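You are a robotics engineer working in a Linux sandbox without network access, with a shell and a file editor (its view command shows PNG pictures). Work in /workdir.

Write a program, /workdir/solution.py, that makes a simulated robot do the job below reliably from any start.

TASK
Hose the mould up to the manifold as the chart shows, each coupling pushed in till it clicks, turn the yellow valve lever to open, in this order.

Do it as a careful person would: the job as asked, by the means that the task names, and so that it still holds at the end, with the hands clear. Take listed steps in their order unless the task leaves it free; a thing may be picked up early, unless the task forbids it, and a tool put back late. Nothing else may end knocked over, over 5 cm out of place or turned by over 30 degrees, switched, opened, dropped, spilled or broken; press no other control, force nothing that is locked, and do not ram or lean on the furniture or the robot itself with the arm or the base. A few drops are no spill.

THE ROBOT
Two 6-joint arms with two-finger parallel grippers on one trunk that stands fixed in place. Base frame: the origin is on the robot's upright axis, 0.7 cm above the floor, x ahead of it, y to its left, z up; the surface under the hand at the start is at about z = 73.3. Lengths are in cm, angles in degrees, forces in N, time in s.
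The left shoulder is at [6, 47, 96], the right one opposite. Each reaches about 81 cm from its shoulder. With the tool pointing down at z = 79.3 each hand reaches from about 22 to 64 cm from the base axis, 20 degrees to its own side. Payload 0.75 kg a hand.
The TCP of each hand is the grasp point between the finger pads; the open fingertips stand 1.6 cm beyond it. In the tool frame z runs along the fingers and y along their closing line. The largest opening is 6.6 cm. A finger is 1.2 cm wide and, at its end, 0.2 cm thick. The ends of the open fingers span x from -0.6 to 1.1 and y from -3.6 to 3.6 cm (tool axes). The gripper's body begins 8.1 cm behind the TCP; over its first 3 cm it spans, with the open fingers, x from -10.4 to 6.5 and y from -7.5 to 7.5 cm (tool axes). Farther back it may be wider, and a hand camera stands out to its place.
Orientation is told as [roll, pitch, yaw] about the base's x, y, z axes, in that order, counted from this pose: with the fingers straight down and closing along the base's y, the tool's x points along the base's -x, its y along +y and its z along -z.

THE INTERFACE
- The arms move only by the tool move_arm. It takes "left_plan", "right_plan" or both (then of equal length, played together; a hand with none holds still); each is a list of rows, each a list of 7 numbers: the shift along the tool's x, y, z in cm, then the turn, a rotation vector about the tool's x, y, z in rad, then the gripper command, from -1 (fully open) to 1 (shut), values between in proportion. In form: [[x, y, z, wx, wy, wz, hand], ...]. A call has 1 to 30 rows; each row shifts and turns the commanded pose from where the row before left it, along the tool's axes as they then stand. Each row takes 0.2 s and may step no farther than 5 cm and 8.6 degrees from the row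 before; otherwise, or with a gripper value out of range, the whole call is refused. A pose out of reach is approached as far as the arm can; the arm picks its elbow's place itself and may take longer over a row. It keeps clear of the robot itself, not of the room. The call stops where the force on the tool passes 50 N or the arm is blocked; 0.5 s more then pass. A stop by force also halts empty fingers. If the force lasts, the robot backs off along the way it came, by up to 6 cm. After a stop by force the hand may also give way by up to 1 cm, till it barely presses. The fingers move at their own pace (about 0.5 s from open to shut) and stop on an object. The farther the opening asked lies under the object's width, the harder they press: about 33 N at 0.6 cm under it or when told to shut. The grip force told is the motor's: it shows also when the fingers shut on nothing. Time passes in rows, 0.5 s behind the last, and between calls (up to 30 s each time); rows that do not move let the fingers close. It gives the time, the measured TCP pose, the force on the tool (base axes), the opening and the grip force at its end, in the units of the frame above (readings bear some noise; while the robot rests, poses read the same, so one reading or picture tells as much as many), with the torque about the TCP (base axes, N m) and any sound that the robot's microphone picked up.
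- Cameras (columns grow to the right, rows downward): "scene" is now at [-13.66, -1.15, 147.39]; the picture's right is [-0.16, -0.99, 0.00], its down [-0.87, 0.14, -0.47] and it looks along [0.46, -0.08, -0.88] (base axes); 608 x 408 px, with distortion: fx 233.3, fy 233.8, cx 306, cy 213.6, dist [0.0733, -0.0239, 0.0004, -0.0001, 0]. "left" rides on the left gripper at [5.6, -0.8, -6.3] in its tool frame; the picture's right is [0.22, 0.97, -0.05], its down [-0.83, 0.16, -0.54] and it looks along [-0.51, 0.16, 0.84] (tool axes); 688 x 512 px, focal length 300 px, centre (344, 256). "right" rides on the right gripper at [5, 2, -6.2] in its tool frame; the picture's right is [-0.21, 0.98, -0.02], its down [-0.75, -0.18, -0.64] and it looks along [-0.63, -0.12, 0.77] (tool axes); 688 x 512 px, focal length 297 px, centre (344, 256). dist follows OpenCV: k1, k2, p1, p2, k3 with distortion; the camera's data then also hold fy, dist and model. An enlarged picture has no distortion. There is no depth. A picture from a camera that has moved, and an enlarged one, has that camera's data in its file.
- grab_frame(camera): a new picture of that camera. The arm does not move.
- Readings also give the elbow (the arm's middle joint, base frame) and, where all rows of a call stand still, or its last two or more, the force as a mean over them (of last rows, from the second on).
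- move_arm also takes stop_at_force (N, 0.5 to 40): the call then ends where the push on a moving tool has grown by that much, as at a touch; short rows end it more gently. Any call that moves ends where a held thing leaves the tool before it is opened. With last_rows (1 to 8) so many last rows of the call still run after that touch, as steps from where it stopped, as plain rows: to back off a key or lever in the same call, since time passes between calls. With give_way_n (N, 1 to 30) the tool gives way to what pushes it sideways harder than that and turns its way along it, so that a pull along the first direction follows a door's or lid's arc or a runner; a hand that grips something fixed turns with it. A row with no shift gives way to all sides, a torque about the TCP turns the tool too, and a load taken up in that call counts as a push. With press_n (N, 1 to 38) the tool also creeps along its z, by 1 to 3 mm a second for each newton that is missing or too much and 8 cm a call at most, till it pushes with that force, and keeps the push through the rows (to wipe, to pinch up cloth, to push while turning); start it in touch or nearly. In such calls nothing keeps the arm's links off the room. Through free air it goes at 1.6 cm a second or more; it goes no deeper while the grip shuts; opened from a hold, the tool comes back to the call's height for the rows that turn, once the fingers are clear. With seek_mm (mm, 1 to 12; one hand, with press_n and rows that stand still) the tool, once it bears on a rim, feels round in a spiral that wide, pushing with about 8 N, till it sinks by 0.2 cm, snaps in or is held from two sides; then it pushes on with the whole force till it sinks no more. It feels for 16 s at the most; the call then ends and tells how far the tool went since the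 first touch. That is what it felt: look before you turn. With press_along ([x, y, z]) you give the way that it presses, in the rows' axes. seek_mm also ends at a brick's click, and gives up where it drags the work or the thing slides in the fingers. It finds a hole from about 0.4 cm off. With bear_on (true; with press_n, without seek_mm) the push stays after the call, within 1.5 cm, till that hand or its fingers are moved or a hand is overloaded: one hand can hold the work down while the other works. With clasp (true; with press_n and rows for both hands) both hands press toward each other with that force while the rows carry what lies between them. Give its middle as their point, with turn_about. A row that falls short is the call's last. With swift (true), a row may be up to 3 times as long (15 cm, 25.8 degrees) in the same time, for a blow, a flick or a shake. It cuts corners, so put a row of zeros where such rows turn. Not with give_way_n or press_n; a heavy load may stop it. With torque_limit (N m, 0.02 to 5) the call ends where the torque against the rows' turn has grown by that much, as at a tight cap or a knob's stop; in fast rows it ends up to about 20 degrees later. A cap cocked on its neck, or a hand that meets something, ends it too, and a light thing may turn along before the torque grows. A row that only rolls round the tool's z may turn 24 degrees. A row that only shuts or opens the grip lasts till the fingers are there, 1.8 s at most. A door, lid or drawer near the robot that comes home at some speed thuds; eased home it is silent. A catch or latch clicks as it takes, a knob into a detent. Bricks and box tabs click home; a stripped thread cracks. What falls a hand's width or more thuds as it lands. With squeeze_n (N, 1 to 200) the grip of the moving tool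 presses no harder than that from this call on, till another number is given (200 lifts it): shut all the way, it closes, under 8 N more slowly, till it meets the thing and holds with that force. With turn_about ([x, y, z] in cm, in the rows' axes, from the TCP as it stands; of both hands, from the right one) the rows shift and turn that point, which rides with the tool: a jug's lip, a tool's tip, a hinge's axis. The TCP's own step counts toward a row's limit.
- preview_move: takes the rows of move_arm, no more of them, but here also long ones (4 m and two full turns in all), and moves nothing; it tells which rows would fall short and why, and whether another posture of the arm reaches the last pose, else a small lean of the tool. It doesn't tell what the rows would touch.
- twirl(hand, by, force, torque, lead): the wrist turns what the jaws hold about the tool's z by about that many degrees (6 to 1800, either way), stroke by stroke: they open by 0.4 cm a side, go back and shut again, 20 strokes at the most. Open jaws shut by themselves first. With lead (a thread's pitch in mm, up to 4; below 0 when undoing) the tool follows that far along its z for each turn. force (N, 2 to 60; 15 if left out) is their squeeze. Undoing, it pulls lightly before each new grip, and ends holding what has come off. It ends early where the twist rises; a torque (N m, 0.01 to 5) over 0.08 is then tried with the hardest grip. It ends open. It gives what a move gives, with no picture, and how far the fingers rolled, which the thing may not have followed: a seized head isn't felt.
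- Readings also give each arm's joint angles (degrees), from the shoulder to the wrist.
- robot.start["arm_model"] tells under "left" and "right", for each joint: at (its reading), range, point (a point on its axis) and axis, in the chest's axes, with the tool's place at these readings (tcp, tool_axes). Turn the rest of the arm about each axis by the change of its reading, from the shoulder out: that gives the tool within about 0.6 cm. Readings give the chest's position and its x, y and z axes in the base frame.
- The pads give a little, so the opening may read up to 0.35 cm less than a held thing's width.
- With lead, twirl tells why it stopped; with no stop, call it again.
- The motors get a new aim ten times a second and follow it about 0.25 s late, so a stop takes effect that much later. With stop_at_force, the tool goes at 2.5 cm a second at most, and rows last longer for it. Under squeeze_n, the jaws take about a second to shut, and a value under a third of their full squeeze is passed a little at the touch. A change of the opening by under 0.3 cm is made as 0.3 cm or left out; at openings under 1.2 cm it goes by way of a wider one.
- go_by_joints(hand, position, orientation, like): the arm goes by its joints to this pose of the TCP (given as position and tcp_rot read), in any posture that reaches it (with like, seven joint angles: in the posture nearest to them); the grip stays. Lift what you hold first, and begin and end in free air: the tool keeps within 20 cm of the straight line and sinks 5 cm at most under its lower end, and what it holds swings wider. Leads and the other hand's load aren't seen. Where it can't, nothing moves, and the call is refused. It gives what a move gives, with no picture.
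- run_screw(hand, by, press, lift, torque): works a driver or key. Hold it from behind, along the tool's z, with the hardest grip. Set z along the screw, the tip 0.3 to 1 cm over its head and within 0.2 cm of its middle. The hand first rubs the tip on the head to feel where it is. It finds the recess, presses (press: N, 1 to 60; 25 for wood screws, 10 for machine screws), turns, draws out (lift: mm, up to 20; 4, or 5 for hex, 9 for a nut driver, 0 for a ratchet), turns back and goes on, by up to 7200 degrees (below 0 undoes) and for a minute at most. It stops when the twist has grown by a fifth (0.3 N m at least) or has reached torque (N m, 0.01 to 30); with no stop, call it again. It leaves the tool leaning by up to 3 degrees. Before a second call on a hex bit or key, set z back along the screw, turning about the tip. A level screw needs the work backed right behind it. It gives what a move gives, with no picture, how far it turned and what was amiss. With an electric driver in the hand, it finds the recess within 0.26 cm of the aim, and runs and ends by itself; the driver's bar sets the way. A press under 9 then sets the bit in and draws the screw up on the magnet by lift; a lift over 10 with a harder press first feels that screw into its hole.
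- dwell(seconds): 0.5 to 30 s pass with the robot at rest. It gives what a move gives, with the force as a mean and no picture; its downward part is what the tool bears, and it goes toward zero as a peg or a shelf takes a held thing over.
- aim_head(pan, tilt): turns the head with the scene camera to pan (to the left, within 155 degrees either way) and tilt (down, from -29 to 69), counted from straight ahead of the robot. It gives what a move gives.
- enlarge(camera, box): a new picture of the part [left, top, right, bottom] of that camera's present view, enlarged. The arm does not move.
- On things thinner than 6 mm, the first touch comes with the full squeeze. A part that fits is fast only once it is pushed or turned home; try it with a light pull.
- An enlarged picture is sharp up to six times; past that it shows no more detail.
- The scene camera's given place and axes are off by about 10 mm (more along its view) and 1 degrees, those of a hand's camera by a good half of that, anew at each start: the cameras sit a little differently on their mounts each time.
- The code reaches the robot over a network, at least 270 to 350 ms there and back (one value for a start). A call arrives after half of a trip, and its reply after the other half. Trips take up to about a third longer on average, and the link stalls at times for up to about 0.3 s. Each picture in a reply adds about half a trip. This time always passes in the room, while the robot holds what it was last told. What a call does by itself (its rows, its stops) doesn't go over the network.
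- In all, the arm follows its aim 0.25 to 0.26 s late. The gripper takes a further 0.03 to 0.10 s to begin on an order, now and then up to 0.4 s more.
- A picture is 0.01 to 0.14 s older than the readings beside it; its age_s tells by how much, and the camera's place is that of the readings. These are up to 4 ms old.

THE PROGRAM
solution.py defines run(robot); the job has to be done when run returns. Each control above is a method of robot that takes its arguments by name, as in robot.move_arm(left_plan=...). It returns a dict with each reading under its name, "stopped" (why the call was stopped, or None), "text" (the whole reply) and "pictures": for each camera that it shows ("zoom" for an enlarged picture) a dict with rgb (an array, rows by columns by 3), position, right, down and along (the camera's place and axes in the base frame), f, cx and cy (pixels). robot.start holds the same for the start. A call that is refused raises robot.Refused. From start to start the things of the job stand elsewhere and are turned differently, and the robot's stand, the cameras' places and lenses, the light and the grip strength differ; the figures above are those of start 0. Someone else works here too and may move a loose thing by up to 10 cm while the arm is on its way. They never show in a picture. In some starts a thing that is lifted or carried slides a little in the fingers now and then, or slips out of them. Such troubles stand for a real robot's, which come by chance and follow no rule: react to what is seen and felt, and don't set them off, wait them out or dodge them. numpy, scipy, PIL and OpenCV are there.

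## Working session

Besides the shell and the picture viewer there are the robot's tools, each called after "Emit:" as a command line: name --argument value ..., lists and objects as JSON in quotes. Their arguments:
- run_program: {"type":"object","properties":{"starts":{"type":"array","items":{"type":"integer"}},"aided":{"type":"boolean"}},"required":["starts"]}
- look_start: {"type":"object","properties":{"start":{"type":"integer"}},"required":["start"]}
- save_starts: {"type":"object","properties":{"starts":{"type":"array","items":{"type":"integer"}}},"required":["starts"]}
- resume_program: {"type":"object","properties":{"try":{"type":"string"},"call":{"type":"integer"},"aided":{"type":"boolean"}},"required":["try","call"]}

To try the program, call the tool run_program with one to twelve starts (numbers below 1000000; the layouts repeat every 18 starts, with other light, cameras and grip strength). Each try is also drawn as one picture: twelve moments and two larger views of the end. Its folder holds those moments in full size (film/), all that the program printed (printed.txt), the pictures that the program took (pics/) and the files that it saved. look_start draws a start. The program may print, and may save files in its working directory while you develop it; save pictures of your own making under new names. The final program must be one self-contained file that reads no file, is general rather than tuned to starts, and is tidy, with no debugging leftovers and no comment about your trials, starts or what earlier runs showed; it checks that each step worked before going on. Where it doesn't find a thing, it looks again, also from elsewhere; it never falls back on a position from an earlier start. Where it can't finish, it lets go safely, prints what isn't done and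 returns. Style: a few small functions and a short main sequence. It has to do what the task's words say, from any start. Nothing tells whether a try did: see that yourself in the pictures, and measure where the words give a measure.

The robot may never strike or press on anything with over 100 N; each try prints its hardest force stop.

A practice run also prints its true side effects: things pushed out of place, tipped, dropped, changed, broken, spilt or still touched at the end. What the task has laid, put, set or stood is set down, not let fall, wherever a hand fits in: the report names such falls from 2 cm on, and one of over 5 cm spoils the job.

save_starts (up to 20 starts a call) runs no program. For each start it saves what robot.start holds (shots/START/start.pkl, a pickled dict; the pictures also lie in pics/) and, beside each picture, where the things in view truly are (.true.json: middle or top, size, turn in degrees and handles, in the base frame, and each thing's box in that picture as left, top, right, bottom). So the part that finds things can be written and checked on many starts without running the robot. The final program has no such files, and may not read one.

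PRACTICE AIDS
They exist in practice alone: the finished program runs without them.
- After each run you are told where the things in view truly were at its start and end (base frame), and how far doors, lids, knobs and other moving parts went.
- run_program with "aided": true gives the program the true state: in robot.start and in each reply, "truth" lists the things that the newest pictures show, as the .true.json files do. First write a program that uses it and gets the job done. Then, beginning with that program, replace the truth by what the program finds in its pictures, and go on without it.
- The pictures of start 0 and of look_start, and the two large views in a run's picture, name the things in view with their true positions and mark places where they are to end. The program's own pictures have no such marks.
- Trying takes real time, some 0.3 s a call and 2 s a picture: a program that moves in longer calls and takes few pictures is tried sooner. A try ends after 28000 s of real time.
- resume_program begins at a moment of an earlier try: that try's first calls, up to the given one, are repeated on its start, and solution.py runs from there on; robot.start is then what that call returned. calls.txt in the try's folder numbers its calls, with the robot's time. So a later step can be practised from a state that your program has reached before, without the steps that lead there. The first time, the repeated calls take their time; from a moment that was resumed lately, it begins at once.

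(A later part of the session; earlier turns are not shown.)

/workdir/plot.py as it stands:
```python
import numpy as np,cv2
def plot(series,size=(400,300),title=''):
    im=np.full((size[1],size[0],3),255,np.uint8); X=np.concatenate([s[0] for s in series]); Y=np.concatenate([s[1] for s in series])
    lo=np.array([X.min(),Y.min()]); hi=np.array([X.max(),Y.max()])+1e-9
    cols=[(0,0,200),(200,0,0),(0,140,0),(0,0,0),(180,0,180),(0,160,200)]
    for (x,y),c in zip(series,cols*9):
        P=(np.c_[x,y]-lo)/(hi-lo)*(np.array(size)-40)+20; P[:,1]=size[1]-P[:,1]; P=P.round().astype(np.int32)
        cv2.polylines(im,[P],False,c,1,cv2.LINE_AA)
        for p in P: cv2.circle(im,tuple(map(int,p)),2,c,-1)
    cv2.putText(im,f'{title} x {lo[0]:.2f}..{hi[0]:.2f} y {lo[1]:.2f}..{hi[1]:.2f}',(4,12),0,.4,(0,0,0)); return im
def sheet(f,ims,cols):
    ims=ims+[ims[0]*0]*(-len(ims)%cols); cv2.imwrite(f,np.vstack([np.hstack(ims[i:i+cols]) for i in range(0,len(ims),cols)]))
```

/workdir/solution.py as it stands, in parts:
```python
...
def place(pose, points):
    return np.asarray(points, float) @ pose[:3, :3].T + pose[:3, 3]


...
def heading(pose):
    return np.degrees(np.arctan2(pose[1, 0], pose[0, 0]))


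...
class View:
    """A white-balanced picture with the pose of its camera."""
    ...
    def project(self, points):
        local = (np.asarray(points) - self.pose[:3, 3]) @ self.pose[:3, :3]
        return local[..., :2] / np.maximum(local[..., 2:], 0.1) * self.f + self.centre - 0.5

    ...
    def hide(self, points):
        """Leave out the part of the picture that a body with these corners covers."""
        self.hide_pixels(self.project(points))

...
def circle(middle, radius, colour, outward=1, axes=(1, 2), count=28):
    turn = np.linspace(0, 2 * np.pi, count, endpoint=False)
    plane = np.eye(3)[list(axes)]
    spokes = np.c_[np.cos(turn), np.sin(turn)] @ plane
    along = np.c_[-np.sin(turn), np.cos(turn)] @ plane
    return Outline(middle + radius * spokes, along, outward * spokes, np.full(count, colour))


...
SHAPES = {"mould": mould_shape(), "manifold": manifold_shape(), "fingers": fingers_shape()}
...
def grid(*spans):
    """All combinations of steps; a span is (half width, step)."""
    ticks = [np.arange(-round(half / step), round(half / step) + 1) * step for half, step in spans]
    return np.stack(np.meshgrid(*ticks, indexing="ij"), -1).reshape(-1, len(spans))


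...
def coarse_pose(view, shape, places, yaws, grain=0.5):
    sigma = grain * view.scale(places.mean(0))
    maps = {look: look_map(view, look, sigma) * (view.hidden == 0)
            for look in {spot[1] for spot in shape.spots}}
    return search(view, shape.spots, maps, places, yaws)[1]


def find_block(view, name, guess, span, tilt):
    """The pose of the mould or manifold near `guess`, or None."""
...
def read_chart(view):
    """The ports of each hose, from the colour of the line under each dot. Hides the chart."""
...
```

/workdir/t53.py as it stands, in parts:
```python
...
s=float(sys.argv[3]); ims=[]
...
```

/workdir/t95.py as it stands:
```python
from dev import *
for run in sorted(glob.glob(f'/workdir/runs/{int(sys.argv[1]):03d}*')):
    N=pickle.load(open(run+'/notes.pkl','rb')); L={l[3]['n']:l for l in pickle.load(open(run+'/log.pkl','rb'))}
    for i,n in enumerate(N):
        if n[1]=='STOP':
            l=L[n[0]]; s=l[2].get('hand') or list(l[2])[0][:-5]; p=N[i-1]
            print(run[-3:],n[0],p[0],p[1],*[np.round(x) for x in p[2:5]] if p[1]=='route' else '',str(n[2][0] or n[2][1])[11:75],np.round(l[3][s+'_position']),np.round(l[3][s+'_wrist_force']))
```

```bash
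cd /workdir && cat src/h_work* src/z_main*
```

```text
# ---------------------------------------------------------------- finding the couplings

def head_views(bench):
    middle = np.mean([place(bench.port(name), (-10, 0, -PORT_HEIGHT)) for name in PORTS], axis=0)
    right, left = (45, -32, middle[2]), (45, 28, middle[2])
    for point, width in (middle, 66), (right, 62), (left, 62), (middle, 40):
        yield bench.look(point, width)


def hand_views(bench):
    for x, y in product((32, 44), (-10, 10, -30, 30)):
        arm = bench.arms[y < 0]
        arm.jaws = OPEN
        with suppress(Stopped):
            arm.move(frame((x, y, bench.top() + 22), pitch=20), rest=2)
        view = arm.look()
        arm.go_home()
        yield view


def loose_ends(bench, colour, views):
    """The couplings of that hose that are not plugged in."""
    ports = [name for name in bench.chart[colour] if name in bench.plugged]
    known = [place(bench.port(name), (-COLLAR, 0, 0)) for name in ports]
    ends = []
    for view in views:
        for end in find_couplings(view, colour, bench.top() + SLEEVE_RADIUS, 1):
            ray = unit(end[:3, 3] - view.pose[:3, 3])
            if all(norm(np.cross(ray, point - end[:3, 3])) > 1.7 for point in known):
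                known.append(end[:3, 3])
                ends.append(end)
        if len(known) >= 2:
            break
    note('ends', colour, *ends, *truths(colour))  #DEV
    return ends[:2 - len(ports)]


def see_block(bench, block, point):
    """The head's view of that point of a block, the block's pose in it and how well it fits."""
    pose = bench.blocks[block]
    view = bench.look(place(pose, point), 30)
    seen, hits = fit(view, pose, SHAPES[block].outline, 0.6, (0.5, 0.5, 0.2, 0.1, 0.1, 1))
    note('block', block, inv(pose) @ seen, hits.mean())  #DEV
    return view, seen, hits.mean()


def inspect(bench):
    """See where the blocks stand and what is in their ports. Gives the unlatched couplings."""
    unlatched = {}
    for block, pose in bench.blocks.items():
        view, seen, score = see_block(bench, block, (-1, 0, 0))
        if score < 0.17:
            moved = find_block_anywhere(bench, bench.look(pose[:3, 3], 70), block)
            bench.blocks[block] = pose if moved is None else raised(moved, (pose - moved)[2, 3])
            continue
        for name in (name for name in PORTS if PORTS[name][0] == block):
            port = seen @ inv(pose) @ bench.port(name)
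            bare = fit(view, port, ring(0), 0.1, [0.01] * 6)[1].mean() > 0.5
            view.hide(place(port, (0.5, 0, 0) + grid((0.8, 0.8), (0.7, 0.7), (0.6, 0.6))))
            guesses = [port @ frame((-COLLAR - out, 0, 0)) for out in (0, 0.6)]
            score, end = fit_coupling(view, bench.colour(name), guesses, 0.3,
                                      (1, 0.2, 0.03, 0.1, 1, 3))
            note('in', name, score, inv(port) @ end @ frame((TIP, 0, 0)))  #DEV
            if bare or (score >= 0.3 and (inv(port) @ end)[0, 3] < -COLLAR - 0.35):
                if name in bench.plugged: note('LOST', name)  #DEV
                bench.plugged.discard(name)
            if score >= 0.38 and name not in bench.plugged:
                unlatched[name] = bench.port(name) @ inv(port) @ end
    return unlatched


def trace_hoses(bench):
    """Points along each hose, which sinks from the ports that hold it toward the bench."""
    def hanging(pixels, free):
        height = np.interp(free, [2, 18], [PORT_HEIGHT, 2.5 * len(anchors) - 2])
        return view.on_level(pixels, bench.top() + height[:, None])

    view = bench.look((40, bench.blocks["manifold"][1, 3] - 13, bench.top()), 100)
    for name, boxes in SOLIDS.items():
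        for low, high in boxes:
            corners = list(product(*zip(np.subtract(low, 0.7), np.add(high, 0.7))))
            view.hide(place(bench.blocks[name], corners))
    wide = int(2.5 * view.scale(BENCH_MIDDLE))
    for colour in bench.chart:
        mask = (look_map(view, colour, 0.8) > 0.55) & (view.hidden == 0)
        mask &= ~ndimage.binary_opening(mask, np.ones((wide, wide)))
        pixels, anchors = np.argwhere(mask)[:, ::-1], bench.anchors(colour)
        points = view.on_level(pixels, bench.top() + 0.5)
        for _ in range(2 * len(anchors)):
            points = hanging(pixels, distance(points, anchors))
        start = anchors[0] if anchors else (30, 0, bench.top())
        points = middle_line(points, start, bridge=5 if colour == "black" else 9)
        if len(anchors) == 1:
            along = SPACING * np.arange(len(points)) - 3
            points = hanging(view.project(points), np.maximum(along, distance(points, anchors)))
        note('hose', colour, len(points))  #DEV
        if len(anchors) == 2:
            points = np.r_[np.linspace(anchors[0], points[0], 8), points,
                           np.linspace(points[-1], anchors[1], 8)]
            points = np.linspace(points, points[::-1], 8)[:4].reshape(-1, 3)
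        bench.hoses[colour] = points


def guesses_around(view, colour, end):
    """Where a coupling that the head camera saw at `end` may lie in a hand's view."""
    for step in sorted(grid((0.7, 0.7), (0.6, 0.6), (0, 1)), key=norm):
        yield end @ frame(step)
    for lift in (0, 1.8, 3.6):
        for pose in find_couplings(view, colour, end[2, 3] + lift, 4):
            if norm(pose[:3, 3] - end[:3, 3]) < 5 and pose[:3, 0] @ end[:3, 0] > 0.7:
                yield pose


def refit(view, colour, guesses, reach, slack):
    score, pose = fit_coupling(view, colour, guesses, reach, slack)
    note('refit', score)  #DEV
    if score < 0.3:
        raise Failed(f"the {colour} coupling is not where it was seen")
    return pose


# ---------------------------------------------------------------- picking up and laying down

def aloft(bench, arm, pose):
    """That pose raised clear of the work, and turned back where the last joint would run out."""
    high = raised(pose, max(0, bench.top() + 22 - pose[2, 3]))
    *joints, last = np.unwrap([arm.joints(pose), arm.joints(high)], axis=0)[1]
    return arm.pose_at([*joints, np.clip(last, *np.radians(JOINT_RANGES[:, 5]))])


def withdraw(bench, arm):
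    """Let go, draw the fingers off and take the hand away; open wider where they stick."""
    joints = arm.angles()
    for width in (4, 5, OPEN, OPEN):
        joints[1] -= SLACK[1]
        with suppress(Stopped):
            if arm.jaws < width:
                arm.grip(width)
        with suppress(Stopped):
            clear = arm.pose_at(joints) @ frame((0, 0, 3))
            arm.move(arm.pose_at(joints), clear, step=0.8, rest=0)
            arm.move(aloft(bench, arm, clear), step=2, rest=0)
        with suppress(Stopped):
            if arm.pose()[2, 3] > bench.top() + 16 and not arm.reply["stopped"]:
                return arm.go_home()
    raise Failed(f"the {arm.side} hand is caught")


def clear_hands(bench):
    for arm in bench.arms:
        if arm.aim is not arm.home:
            withdraw(bench, arm)


def hover(bench, arm, pose, width):
    arm.jaws, arm.lead, arm.sounds = width, np.zeros(6), []
    arm.move(aloft(bench, arm, pose), pose, rest=2)


def pick(bench, arm, colour, end, grip, slack=(1.5, 1.5, 1.5, 0.1, 10, 10)):
    """Take a coupling by its sleeve, looking again at each stage of the way down."""
    def above(height, along=0):
        lift = max(0, bench.top() + SLEEVE_RADIUS - 0.2 - end[2, 3])
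        level = raised(pointing(end[:3, 3], end[:3, 0]), lift)
        aside = sidestep(bench, colour, level)
        return level @ frame((along, aside, 0)) @ inv(grip) @ frame((0, 0, height))

    hover(bench, arm, above(9, -1.5), 5)
    view = arm.look()
    end = refit(view, colour, guesses_around(view, colour, end), 0.5, slack)
    for height in (5.5, 2.8):
        note('pick', end)  #DEV
        arm.ease(above(height), learn=1)
        end = refit(arm.look(), colour, [end], 0.7, slack)
    arm.grip(STRADDLE)
    for attempt in range(5):
        miss = arm.ease(above(0), learn=0.5)
        note('down', end, miss, arm['wrist_force'])  #DEV
        if np.all(abs(miss[:3]) < np.add((0.4, 0.5, 0.4), 0.07 * attempt)):
            arm.grip(0)
            break
        resistance = norm(arm["wrist_force"])
        arm.ease(above(1.5 if resistance < 15 else 2.8))
        if resistance > 30:
            break
    note('opening', arm['opening'])  #DEV
    if not 1.4 < arm["opening"] < 1.9:
        raise Failed(f"the {colour} coupling was not gripped")


def carry(bench, arm, colour, goal):
    try:
        arm.move(*route(bench, arm, colour, goal), goal, step=2, rest=2)
    except Stopped:
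        bench.over_loops = 24
        raise
    if arm["opening"] < 1.4:
        raise Failed("the coupling slipped out of the fingers")


def lay_down(bench, arm, colour, spot, grip):
    goal = raised(spot, max(0, bench.top() + SLEEVE_RADIUS - spot[2, 3])) @ inv(grip)
    carry(bench, arm, colour, raised(goal, 4))
    arm.lead = np.zeros(6)
    arm.ease(raised(goal, 2), learn=1)
    arm.ease(raised(goal, 0.7))
    note('laid', inv(goal) @ arm.pose(), arm['wrist_force'])  #DEV


# ---------------------------------------------------------------- plugging in

def sight(bench, arm, name, grip, reach):
    """Measure the held coupling and its port in one picture. Gives the grip."""
    block = PORTS[name][0]
    held = arm.pose() @ frame(grip[:3, 3] * (1, 0, 1), pitch=np.degrees(-np.arcsin(grip[2, 0])))
    view = arm.look(place(held, (1.5, 0, 0)), 12)
    guesses = (held @ frame((x, 0, z), pitch=pitch)
               for pitch, z, x in product((0, -12, 12), (0, -0.4, 0.4), (0, -0.6, 0.6)))
    held = refit(view, bench.colour(name), guesses, reach, (1.5, 0.1, 1.5, 0.1, 10, 1))
    pose, hits = fit(view, bench.blocks[block], SHAPES[block].outline, reach,
                     (reach, reach, reach, 0.3, 0.3, 0.3))
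    note('sight', inv(arm.pose()) @ held, pose, hits.sum())  #DEV
    if hits.sum() >= 20:
        bench.blocks[block] = pose
    elif reach > 0.5 and hits.sum() < 10:
        raise Failed(f"port {name} is not where it was seen")
    return inv(arm.pose()) @ held


def tip_in(bench, arm, name, grip):
    """The place of the held coupling's tip in its port's frame."""
    return place(inv(bench.port(name)) @ arm.pose() @ grip, (TIP, 0, 0))


def run_up(bench, arm, name, roll, grip, depth, learn=0.0):
    """Run the tip to that depth, from so far back that all joints slide on the way."""
    start, mouth, goal = (at_port(bench, name, roll, grip, x)
                          for x in (-lane(bench, name)[0], 0, depth))
    slack = SLACK * np.sign(arm.joints(mouth) - arm.joints(start))
    arm.move(arm.pose_at(arm.joints(start @ twist(arm.lead)) - slack), step=1.2, rest=0)
    arm.ease(start, goal, learn=learn)
    note('run', depth, inv(bench.port(name)) @ arm.pose() @ grip @ frame((TIP, 0, 0)), arm['wrist_force'])  #DEV


def run_in(bench, arm, name, roll, grip, drift):
    """Run the tip into the bore, aiming against its drift, and nudge it. Tells if it went in.

    The arm is stiff only outward from its shoulder: across that, a deep run slides off.
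    """
    port = bench.port(name)
    outward = unit((port[:3, 3] - arm.shoulder) * FLAT) @ port[:3, 0]
    drifted = grip @ frame(place(frame(roll=-roll), drift))
    run_up(bench, arm, name, roll, drifted, np.clip(1.8 * outward ** 2, 0.2, 0.9))
    if norm(tip_in(bench, arm, name, grip)[1:]) < 0.25:
        arm.press(arm.pose(), port[:3, 3], 5 * port[:3, 0])
    depth, *aside = tip_in(bench, arm, name, grip)
    note('nudge', depth, *aside)  #DEV
    return depth > 0.33 + 0.4 * norm(aside)


def enter(bench, arm, name, grip):
    """Rehearse the run-up till it is true, then run the tip into the bore. Gives the grip."""
    roll = best_roll(bench, arm, grip, name)[1]
    behind, beside = arm.mount[:2, 3]
    aside = beside * max(0.5, 1.5 * abs(beside / behind))  # to see the port between the fingers
    carry(bench, arm, bench.colour(name),
          at_port(bench, name, roll, grip, -lane(bench, name)[0], aside))
    grip = sight(bench, arm, name, grip, 0.6)
    arm.lead, drift = np.zeros(6), np.zeros(3)
    for attempt in range(14):
        if comfort(bench, arm, at_port(bench, name, roll, grip, 0)) < -0.2:
            raise Failed("the coupling has slid in the fingers")
        run_up(bench, arm, name, roll, grip, -0.6 if attempt else -1, max(1 / (1 + attempt), 0.4))
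        grip = sight(bench, arm, name, grip, 0.25)
        if attempt and norm(tip_in(bench, arm, name, grip)[1:]) < 0.22:
            if run_in(bench, arm, name, roll, grip, drift):
                return grip
            miss = tip_in(bench, arm, name, grip)
            drift = 0.7 * drift + np.clip(miss * (0, 0.4, 0.3), -0.14, 0.14)
    raise Failed(f"the coupling does not go into port {name}")


def push_home(bench, arm, name, grip):
    """Push along the bore, ever harder and then with a wiggle, till it clicks; ease off.

    A coupling that has only been drawn back within its latch goes home without a new click.
    """
    port = bench.port(name)
    start, entered = inv(port) @ arm.pose(), tip_in(bench, arm, name, grip)[0]
    for force, wiggle in zip(range(8, 73, 4), [0] * 6 + [1.5, -1.5] * 6):
        advance = frame((tip_in(bench, arm, name, grip)[0] - entered, 0, 0), wiggle)
        with suppress(Stopped):
            arm.press(port @ advance @ start, port[:3, 3], force * port[:3, 0])
        note('push', force, inv(port) @ arm.pose() @ grip @ frame((TIP, 0, 0)), arm['wrist_force'])  #DEV
        tip = tip_in(bench, arm, name, grip)
        astray = norm(tip - (1.1, 0, 0)) > 1 or (force >= 20 and tip[0] < min(0.68, entered + 0.3))
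        if "snap" in arm.sounds or astray or arm.reply["stopped"] or norm(arm["wrist_force"]) > 45:
            break
    with suppress(Stopped):
        arm.move(arm.pose(), step=1)
    if "snap" in arm.sounds:
        bench.clicks[name] = force
    elif force <= bench.clicks.get(name, np.inf):
        raise Failed(f"the coupling did not click in port {name}")
    bench.plugged.add(name)


def plug(bench, name, end):
    """Bring a loose end to its port; lay it back where that fails."""
    _, arm, grip = best_way(bench, plugging_ways(bench, name), end)
    bench.clicks.pop(name, None)
    pick(bench, arm, bench.colour(name), end, grip)
    try:
        grip = enter(bench, arm, name, grip)
        push_home(bench, arm, name, grip)
    except Failed:
        back = max(0, tip_in(bench, arm, name, grip)[0] + 1.4)
        with suppress(Stopped):
            arm.move(arm.pose() @ grip @ frame((-back, 0, 0)) @ inv(grip), step=0.6)
        if arm["opening"] > 0.5 and tip_in(bench, arm, name, grip)[0] < 0:
            lay_down(bench, arm, bench.colour(name), end, grip)
        raise


def push_again(bench, name, end):
    """Take a new grip on a coupling that sticks in its port unlatched."""
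    _, arm, grip = max(plugging_ways(bench, name), key=itemgetter(0))
    grip = grip @ frame(roll=-best_roll(bench, arm, grip, name)[1])
    pick(bench, arm, bench.colour(name), end, grip, slack=(0.5, 0.5, 0.3, 0.1, 0.5, 0.5))
    push_home(bench, arm, name, grip)


def shift(bench, name, end):
    """Move the end that is meant for that port to a better spot on the bench."""
    (_, arm, grip), spot = free_spot(bench, name, end)
    note('SHIFT', bench.colour(name), name, arm.side, grip, end, spot)  #DEV
    pick(bench, arm, bench.colour(name), end, grip)
    lay_down(bench, arm, bench.colour(name), spot, grip)


def tug(bench, name, end):
    """Draw an end that the fingers can't get at into the open, by its hose."""
    (_, arm, grip), hold, goal = best_tug(bench, bench.colour(name), end[:3, 3])
    note('SHIFT', bench.colour(name), 'TUG', arm.side, grip, end, hold, goal)  #DEV
    bench.tugged.append(goal[:3, 3])
    hover(bench, arm, hold @ inv(grip) @ frame((0, 0, 9)), 4)
    arm.feel(hold @ inv(grip) @ frame((0, 0, 4)), learn=1)
    arm.feel(hold @ inv(grip))
    arm.grip(0)
    note('opening', arm['opening'])  #DEV
    for pose in raised(hold, 1.5), raised(goal, 1.2):
        arm.feel(pose @ inv(grip))


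def bystander(bench, name):
    """The port of a half-plugged hose whose free end is about to be covered, else this port."""
    return next((other for other in PORTS
                 if other not in bench.plugged and bench.anchors(bench.colour(other))
                 and room_later(bench, other, bench.hoses[bench.colour(other)][-1]) < 1), name)


def next_step(bench, name, past):
    """The step that leads on toward that port after these past ones, with its port and end."""
    def drawbacks(end):
        return (best_way(bench, carrying_ways(bench), end).comfort < 0.05,
                room_at(bench, colour, end[:3, 3], above=1.5) < 1.3 - 0.5 * past.count(tug),
                best_way(bench, ways, end).comfort < 0.05,
                norm(end[:3, 3] - place(bench.port(port), (-12, 0, 0))))

    trace_hoses(bench)
    port = name if len(past) > 2 or bench.anchors(bench.colour(name)) else bystander(bench, name)
    colour, ways = bench.colour(port), plugging_ways(bench, port)
    ends = (loose_ends(bench, colour, head_views(bench))
            or loose_ends(bench, colour, hand_views(bench) if len(past) % 4 == 2 else []))
    if not ends:
        return tug, port, frame(bench.hoses[colour][-1])
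    end = sorted(ends, key=drawbacks)[past.count(Failed) // 3 % len(ends)]
    unreachable, covered, too_far, _ = drawbacks(end)
    way = best_way(bench, ways, end)  #DEV
    note('PLAN', colour, port, way.arm and way.arm.side, way.comfort, way.grip, drawbacks(end))  #DEV
    if unreachable or covered or past[-2:] == [Failed] * 2:
        return tug, port, end
    return shift if too_far or port != name else plug, port, end


def hose_up(bench, patience=8):
    """Look, take a step toward the first empty port, and so on; come back to a stubborn one."""
    past = {name: [] for name in plugging_order(bench) if servable(bench, name)}
    while True:
        snapshot(bench)  #DEV
        unlatched = inspect(bench)
        waiting = [name for name in past if name not in bench.plugged]
        name = min(waiting, key=lambda name: len(past[name]) // patience, default=None)
        if name is None or len(past[name]) == 2 * patience:
            break
        step, port, end = push_again, name, unlatched.get(name)
        try:
            if end is None:
                step, port, end = next_step(bench, name, past[name])
            step(bench, port, end)
        except Failed as why:
            print(f"Port {port}: {why}.")
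            note('FAILED', str(why)[:60])  #DEV
            step = tug if step is tug else Failed
        past[name].append(step)
        clear_hands(bench)
    if len(bench.plugged) < len(PORTS):
        raise Failed("the valve has to stay shut while a port is empty")


# ---------------------------------------------------------------- the valve

PIVOT = frame((2.7, -3.2, 4.7))  # of the lever, on the manifold; open, the lever points along x
FINGERTIP = np.array([0, 0, -1.4])


def lever_angle(bench):
    """How far the lever is from open."""
    view, manifold, _ = see_block(bench, "manifold", PIVOT[:3, 3])
    pivot = manifold @ PIVOT
    spots = [(point, "brass", 1 / 9) for point in (5, 0, 0) + grid((1.5, 1.5), (0.5, 0.5), (0, 1))]
    maps = {"brass": look_map(view, "brass", 0.3 * view.scale(pivot[:3, 3]))}
    score, lever = search(view, spots, maps, pivot[None, :3, 3], heading(pivot) + np.arange(-9, 99))
    note('lever', score, heading(inv(pivot) @ lever))  #DEV
    if score < 0.6:
        raise Failed("the lever was not found")
    return heading(inv(pivot) @ lever)


def push_lever(bench, arm, angle, firm):
    """Lead the shut fingers round behind the lever to its stop, pushing harder where they lag."""
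    def behind(angle):
        tip = place(pivot @ frame(yaw=angle), (6.3, 0, -0.9))
        return frame(tip, 0, -42, heading(pointing(tip, tip - arm.shoulder))) @ frame(-FINGERTIP)

    pivot = bench.blocks["manifold"] @ PIVOT
    arm.jaws, arm.lead, force = 0, np.zeros(6), 0
    angle += 18
    arm.move(raised(behind(angle + 25), 10), raised(behind(angle + 25), 1.5), rest=0)
    arm.ease(raised(behind(angle + 10), 1), learn=1)
    arm.ease(behind(angle), learn=0.5)
    for _ in range(60):
        stride = np.clip(angle / 2 - 3, 2, 5)
        goal, onward = behind(angle - stride), -(pivot @ frame(yaw=angle))[:3, 1]
        arm.press(goal, place(goal, FINGERTIP), force * onward, step=0.2)
        tip = place(inv(pivot) @ arm.pose(), FINGERTIP)
        gain = angle - heading(pointing(tip, tip))
        note('turn', angle - gain, force, norm(tip[:2]), tip[2], arm['wrist_force'])  #DEV
        angle, force = angle - gain, max(force + 0.7 * stride - gain, 0)
        at_stop = angle < 3 or norm(arm["wrist_force"]) > (firm if angle < 10 else 47)
        if at_stop or force > 50 or norm(tip) > 8.5:
            break
    arm.ease(behind(angle + 15))


def open_valve(bench):
    arm = bench.arms[0]
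    for attempt in range(8):
        angle = lever_angle(bench)
        if angle < (1.5 if attempt < 4 else 3.5):
            return
        with suppress(Stopped):
            push_lever(bench, arm, angle, 38 if angle > 10 else 43)
        with suppress(Stopped):
            arm.move(arm.pose() @ frame((0, 0, 4)), step=1)
        withdraw(bench, arm)
    raise Failed("the lever does not turn")


# ---------------------------------------------------------------- the job

def run(robot):
    bench = Bench(robot)
    try:
        survey(bench)
        hose_up(bench)
        open_valve(bench)
    except (Failed, robot.Refused) as why:
        with suppress(Failed, robot.Refused):
            clear_hands(bench)
        undone = [f"port {name}" for name in PORTS if name not in bench.plugged] + ["the valve"]
        print(f"Stopped: {why}. Not done: {', '.join(undone)}.")
```

View /workdir/runs/100_start663/film.png

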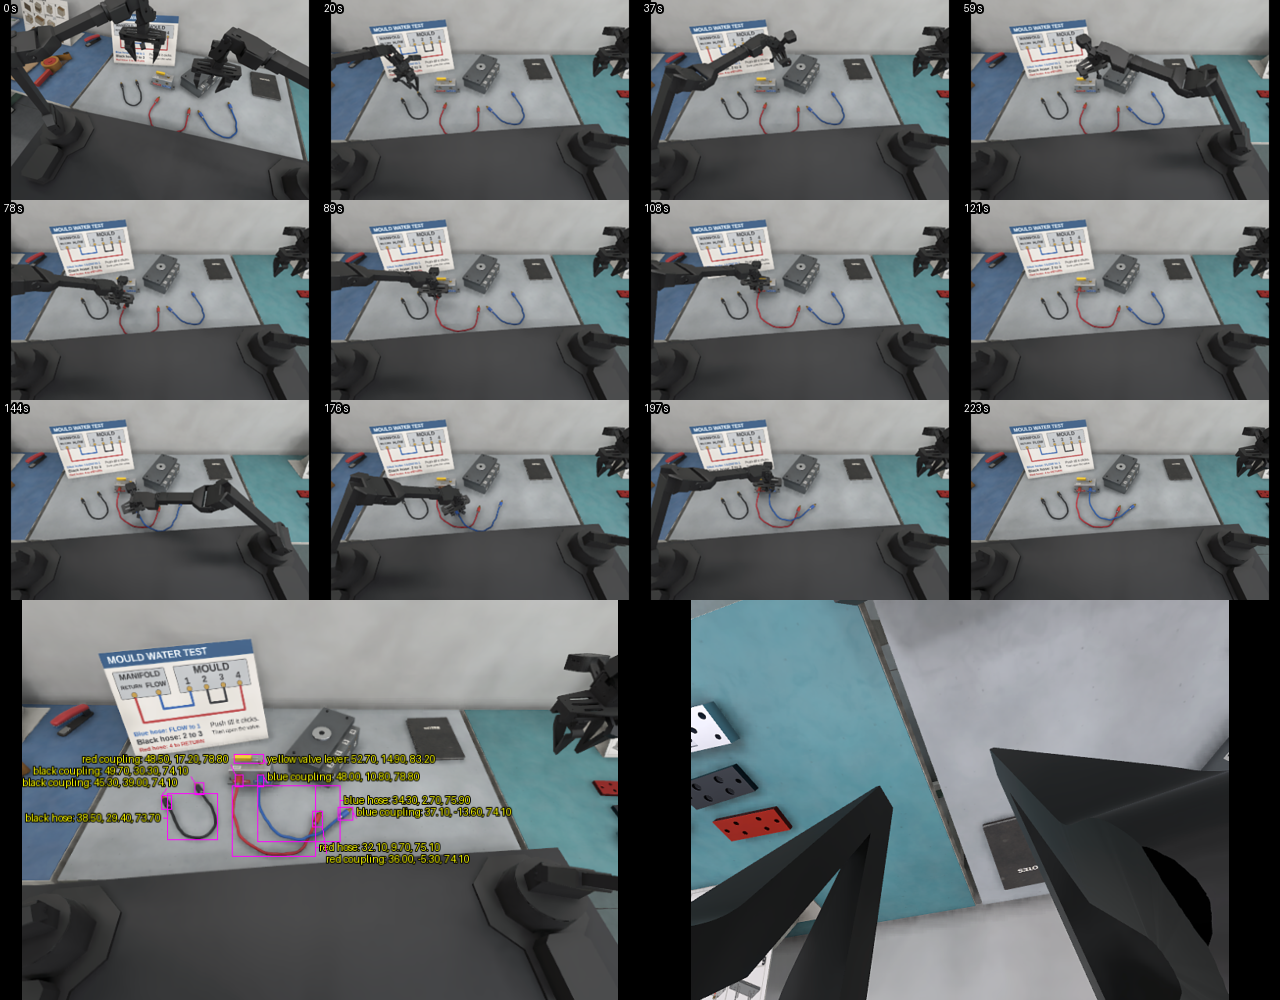

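```bash
cd /workdir && cat t53.py && ls runs/100_start663/pics | head -60 && head -50 runs/100_start663/calls.txt | cut -c1-200 && grep -h "" runs/09[89]_start645/printed.txt
```

```text
# t53.py folder cols scale n... : the program's own pictures by file number
import sys,glob,cv2,json,numpy as np
from plot import sheet
run=glob.glob(f'/workdir/runs/{int(sys.argv[1].split(".")[0]):03d}_start{sys.argv[1].split(".")[1]}')[0]
F={int(f.split('/')[-1][:3]):f for f in glob.glob(run+'/pics/*.png')}
if len(sys.argv)==2:
    print(' '.join(f"{n}{'H' if json.load(open(F[n][:-3]+'json'))['position'][2]>130 else 'h'}" for n in sorted(F))); sys.exit()
s=float(sys.argv[3]); ims=[]
for n in map(int,sys.argv[4:]):
    n=max(k for k in F if k<=n); im=cv2.imread(F[n])
    if json.load(open(F[n][:-3]+'json'))['position'][2]<130: im=im[::-1,::-1]
    im=cv2.resize((255*(im/255)**.8).astype(np.uint8),(int(688*s),int(688*s*im.shape[0]/im.shape[1])),interpolation=cv2.INTER_AREA)
    cv2.putText(im,str(n),(3,14),0,.5,(0,255,255),1); ims.append(im)
h=max(i.shape[0] for i in ims); sheet('tmp/m.png',[np.pad(i,((0,h-i.shape[0]),(0,0),(0,0))) for i in ims],int(sys.argv[2]))
000_left.json
000_left.png
000_right.json
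000_right.png
000_scene.json
000_scene.png
002_left.json
002_left.png
006_right.json
006_right.png
009_scene.json
009_scene.png
010_zoom.json
010_zoom.png
011_zoom.json
011_zoom.png
012_zoom.json
012_zoom.png
015_zoom.json
015_zoom.png
017_zoom.json
017_zoom.png
020_zoom.json
020_zoom.png
022_zoom.json
022_zoom.png
025_zoom.json
025_zoom.png
030_zoom.json
030_zoom.png
032_zoom.json
032_zoom.png
035_zoom.json
035_zoom.png
037_zoom.json
037_zoom.png
041_zoom.json
041_zoom.png
042_zoom.json
042_zoom.png
043_zoom.json
043_zoom.png
044_zoom.json
044_zoom.png
048_left.json
048_left.png
050_left.json
050_left.png
053_left.json
053_left.png
059_zoom.json
059_zoom.png
063_zoom.json
063_zoom.png
067_zoom.json
067_zoom.png
083_zoom.json
083_zoom.png
084_zoom.json
084_zoom.png
1 2.3 s move_arm
2 2.8 s grab_frame
3 5.0 s go_by_joints
4 7.9 s move_arm
5 8.2 s grab_frame
6 10.4 s go_by_joints
7 12.0 s aim_head
8 12.3 s grab_frame
9 12.9 s enlarge
10 13.9 s enlarge
11 15.4 s enlarge
12 19.5 s move_arm
13 19.9 s enlarge
14 23.1 s move_arm
15 23.5 s enlarge
16 27.0 s move_arm
17 27.4 s enlarge
18 30.9 s move_arm
19 31.2 s enlarge
20 36.5 s move_arm
21 36.9 s enlarge
22 38.7 s move_arm
23 41.4 s go_by_joints
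24 47.2 s move_arm
25 47.6 s enlarge
26 50.2 s move_arm
27 50.6 s enlarge
28 53.5 s move_arm
29 53.9 s enlarge
30 56.9 s move_arm
31 57.3 s enlarge
32 59.4 s move_arm
33 61.8 s go_by_joints
34 62.8 s enlarge
35 63.5 s enlarge
36 64.2 s enlarge
37 65.1 s enlarge
38 71.0 s move_arm
39 71.4 s grab_frame
40 74.8 s move_arm
41 75.2 s grab_frame
42 77.5 s move_arm
43 77.9 s grab_frame
44 79.3 s move_arm
45 81.4 s move_arm
46 82.6 s move_arm
47 86.0 s move_arm
48 86.5 s enlarge
49 88.5 s move_arm
50 91.0 s move_arm
Port 4: the red hose is too short for the way the mould stands.
Stopped: the valve has to stay shut while a port is empty. Not done: port 4, the valve.
```

View /workdir/runs/100_start660/film.png

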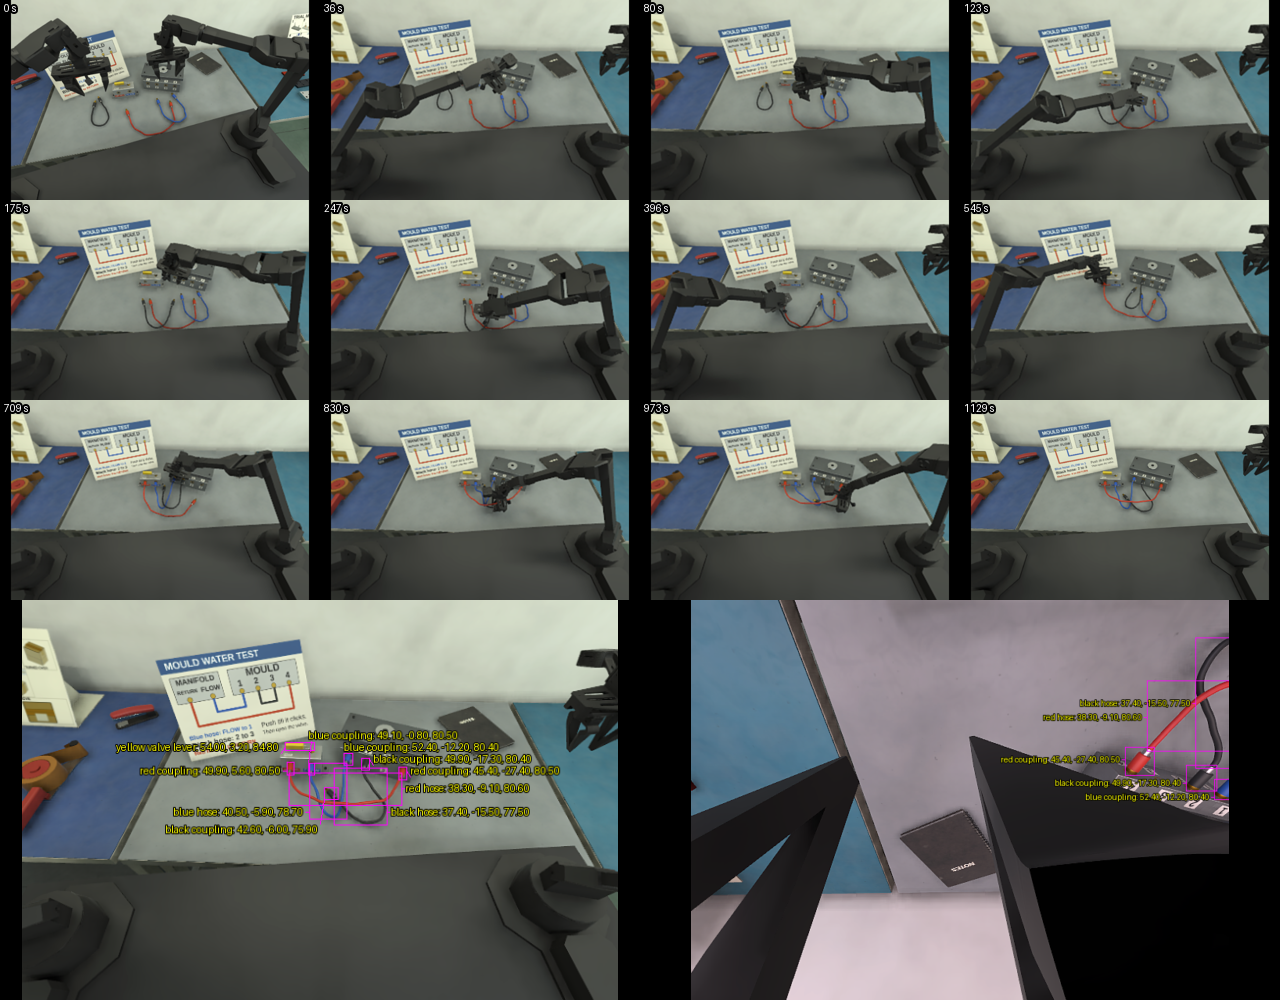

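```bash
cd /workdir && cat > t100.py <<'EOF'
# t100.py folder n0 : replay the head's survey pictures
import sys,json,cv2,numpy as np
import solution as S
run=sys.argv[1]; n0=int(sys.argv[2])
def load(n):
    import glob
    f=glob.glob(f'{run}/pics/{n:03d}_*.png')[0]
    d=json.load(open(f[:-3]+'json')); d['rgb']=cv2.imread(f)[...,::-1]
    return S.View(d)
v=load(n0); print(S.read_chart(v))
places = S.BENCH_MIDDLE + S.grid((28, 0.7), (45, 0.7), (0, 1))
ims=[]
for k,name in enumerate(S.SOLIDS):
    g=S.coarse_pose(v,S.SHAPES[name],places,range(-115,116,5),grain=.6)
    w=load(n0+1+k); p=S.find_block(w,name,g,1,1)
    print(name,g[:3,3].round(1),round(S.heading(g)),None if p is None else (p[:3,3].round(1),round(S.heading(p),1)))
    im=np.ascontiguousarray(w.rgb[...,::-1].clip(0,255).astype(np.uint8))
    if p is not None:
        v.hide(S.place(p,[s[0] for s in S.SHAPES[name].spots]))
        for q in w.project(S.place(p,S.SHAPES[name].outline.points)): cv2.circle(im,tuple(np.int32(q)),1,(0,255,0),-1)
    ims.append(im)
cv2.imwrite('tmp/m.png',np.hstack(ims))
EOF
rm -f tmp/m.png; python t100.py runs/100_start663 10; cp tmp/m.png tmp/m1.png; rm -f tmp/m.png; python t53.py 100.663 4 0.45 15 17 20 22 25 30 32 35 37 41 42
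```

```text
{'blue': ['FLOW', '1'], 'black': ['2', '3'], 'red': ['RETURN', '4']}
manifold [51.3 14.7 79. ] -5 (array([51. , 14.7, 79.1]), np.float64(-4.3))
mould [ 64.6 -15.4  79. ] -115 (array([ 65.1, -15.7,  78.8]), np.float64(-121.9))
```

View /workdir/tmp/m1.png

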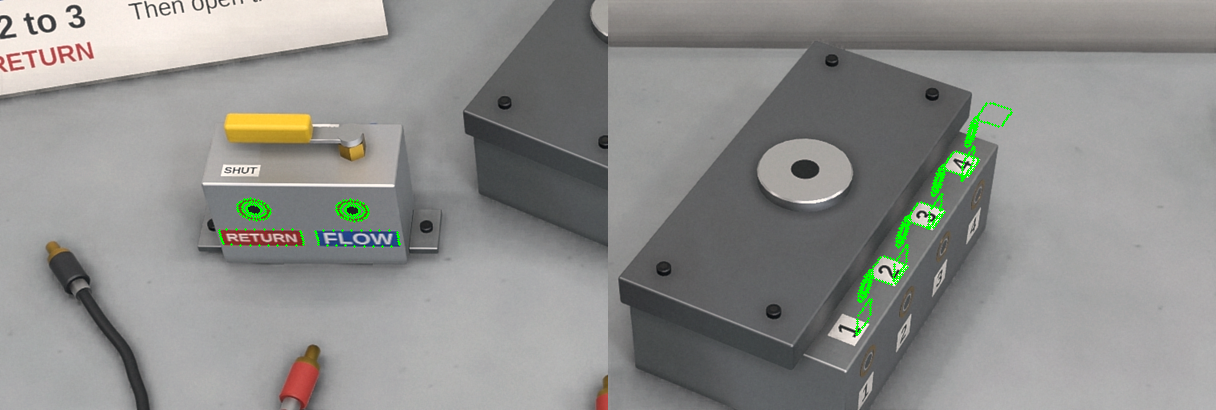

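```bash
cd /workdir && python t53.py 100.660 && python t95.py 100 | tail -5; grep -c . runs/100_start660/calls.txt; cat m1.py | head -60; cat build.sh final.sh
```

```text
0h 2h 6h 10H 11H 12H 13H 16h 18h 21h 23h 26h 28h 31h 33h 39h 41h 44h 46h 49h 51h 54h 56h 60H 61H 62H 63H 67h 69h 72h 85H 86H 87H 89H 92h 94h 97h 103h 106h 117H 118H 119H 120H 123h 125h 127h 133h 144H 145H 146H 147H 160H 161H 162H 163H 166h 168h 170h 176h 186H 187H 188H 189H 191h 194h 196h 201h 211H 212H 213H 214H 227H 228H 229H 230H 232h 234h 236h 248H 249H 250H 251H 254h 256h 258h 266h 269h 272h 286H 287H 288H 289H 292h 294h 296h 301h 304h 307h 313h 316h 331H 332H 333H 334H 335H 336H 337H 339h 342h 344h 349h 352h 355h 370H 371H 372H 373H 385H 386H 387H 388H 390h 392h 395h 400h 403h 406h 423H 424H 425H 426H 428h 430h 432h 437h 441h 444h 449h 452h 457h 464h 478H 479H 480H 481H 493H 494H 495H 496H 511H 512H 513H 514H 525H 526H 527H 528H 540H 541H 542H 543H 544H 545H 546H 558H 559H 560H 561H 562H 563H 564H 575H 576H 577H 578H 579H 580H 581H 584h 587h 589h 591h 596h 605H 606H 607H 608H 611h 613h 615h 620h 623h 632H 633H
577


def run(robot):
    bench = restored(robot)
    try:
        if bench is None:
            bench = Bench(robot); survey(bench)
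        hose_up(bench)
        snapshot(bench)
        open_valve(bench)
    except Failed as why: print(why)
    bench.look((48,-5,75),70)
#!/bin/bash
cat src/[a-y]_*.py $1 devwrap.py > solution.py
if [ -n "$2" ]; then echo "_STATE='$(base64 -w0 $2)'" >> solution.py; fi
python -c "import ast;ast.parse(open('solution.py').read())"
#!/bin/bash
cat src/[a-z]_*.py | grep -v '#DEV' > solution.py
python -c "import ast;ast.parse(open('solution.py').read())"; awk 'length>100{print FILENAME": "FNR": long"}' solution.py; wc -l solution.pyTraceback (most recent call last):
  File "/workdir/t95.py", line 3, in <module>
    N=pickle.load(open(run+'/notes.pkl','rb')); L={l[3]['n']:l for l in pickle.load(open(run+'/log.pkl','rb'))}
                  ~~~~^^^^^^^^^^^^^^^^^^^^^^^
FileNotFoundError: [Errno 2] No such file or directory: '/workdir/runs/100_start660/notes.pkl'
```

```bash
cd /workdir && rm -f tmp/m.png; python t53.py 100.660 5 0.5 63 89 120 147 163 189 214 230 251 289 334 373 388 426 481 496 514 528 543 561 578 608 633
```

```text
(no output)
```

View /workdir/tmp/m.png

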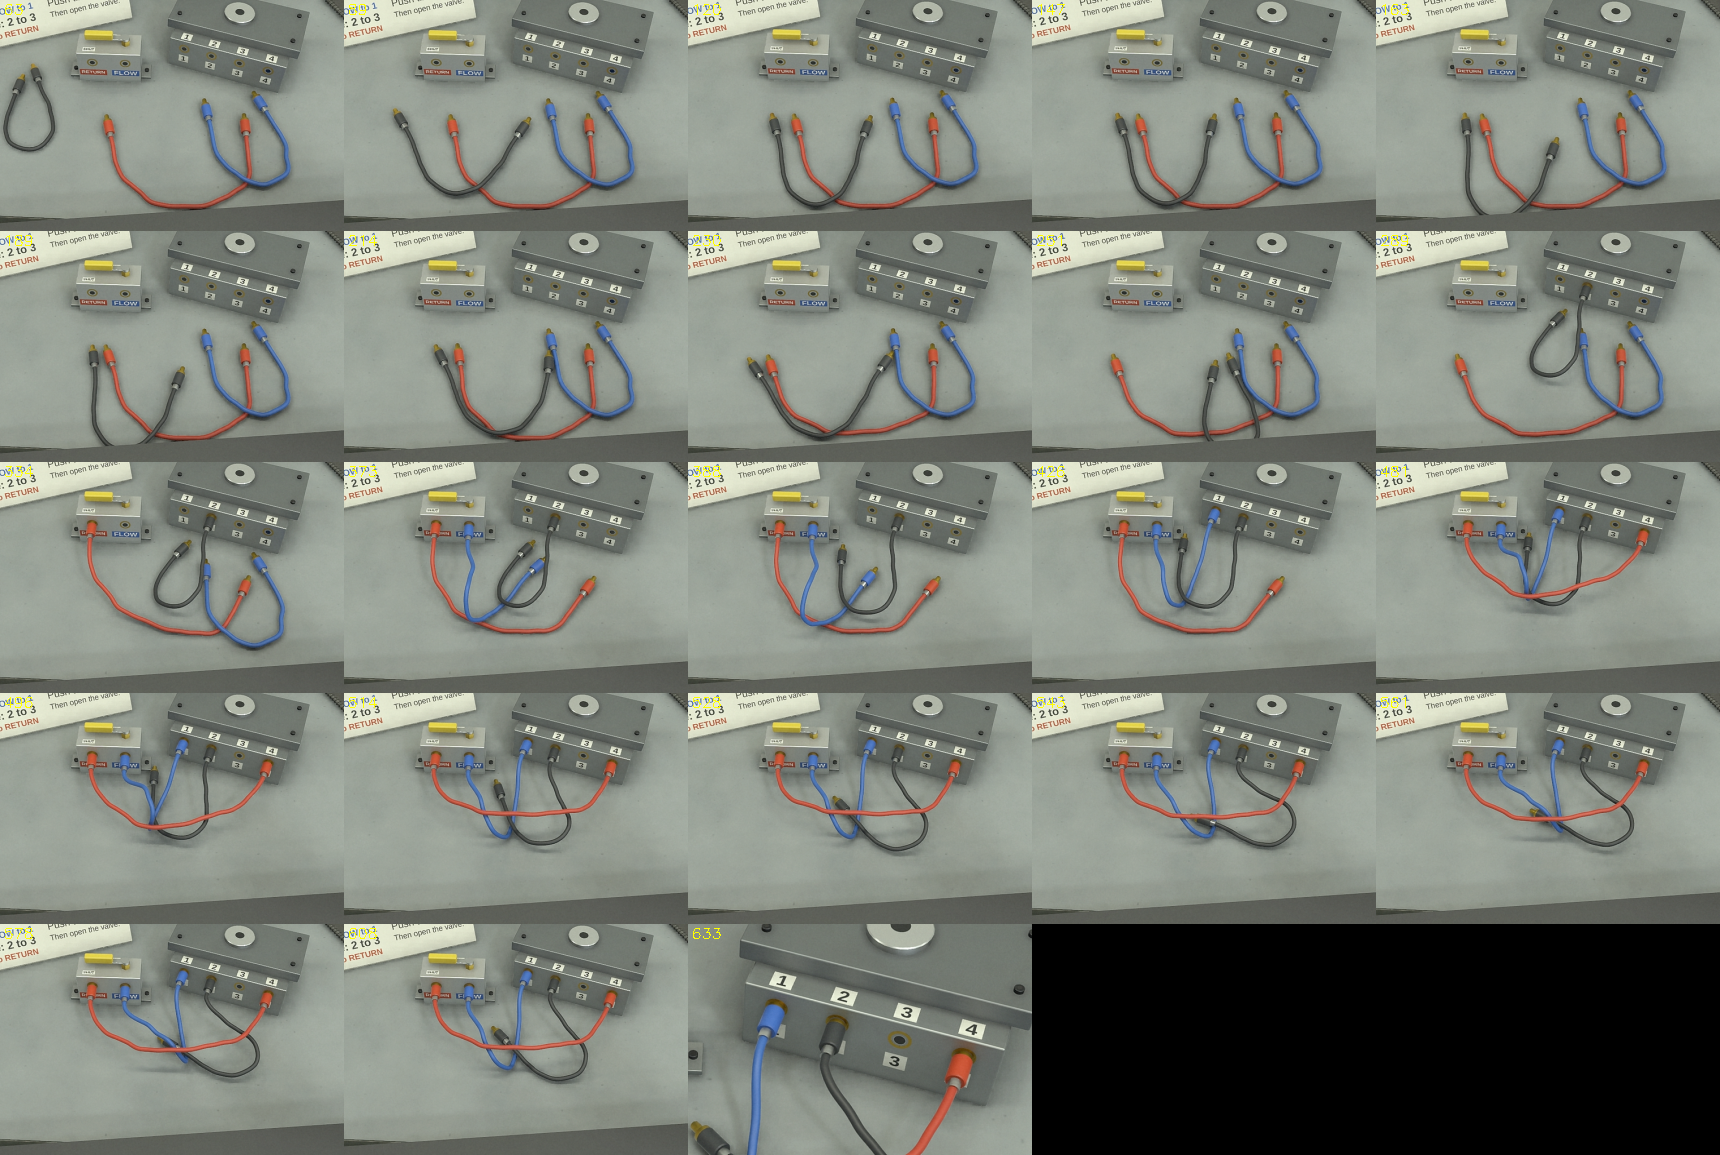

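```bash
cd /workdir && rm -f tmp/m.png; python t53.py 100.660 4 0.62 103 106 133 176 201 266 269 272 596 620 623 301
```

```text
(no output)
```

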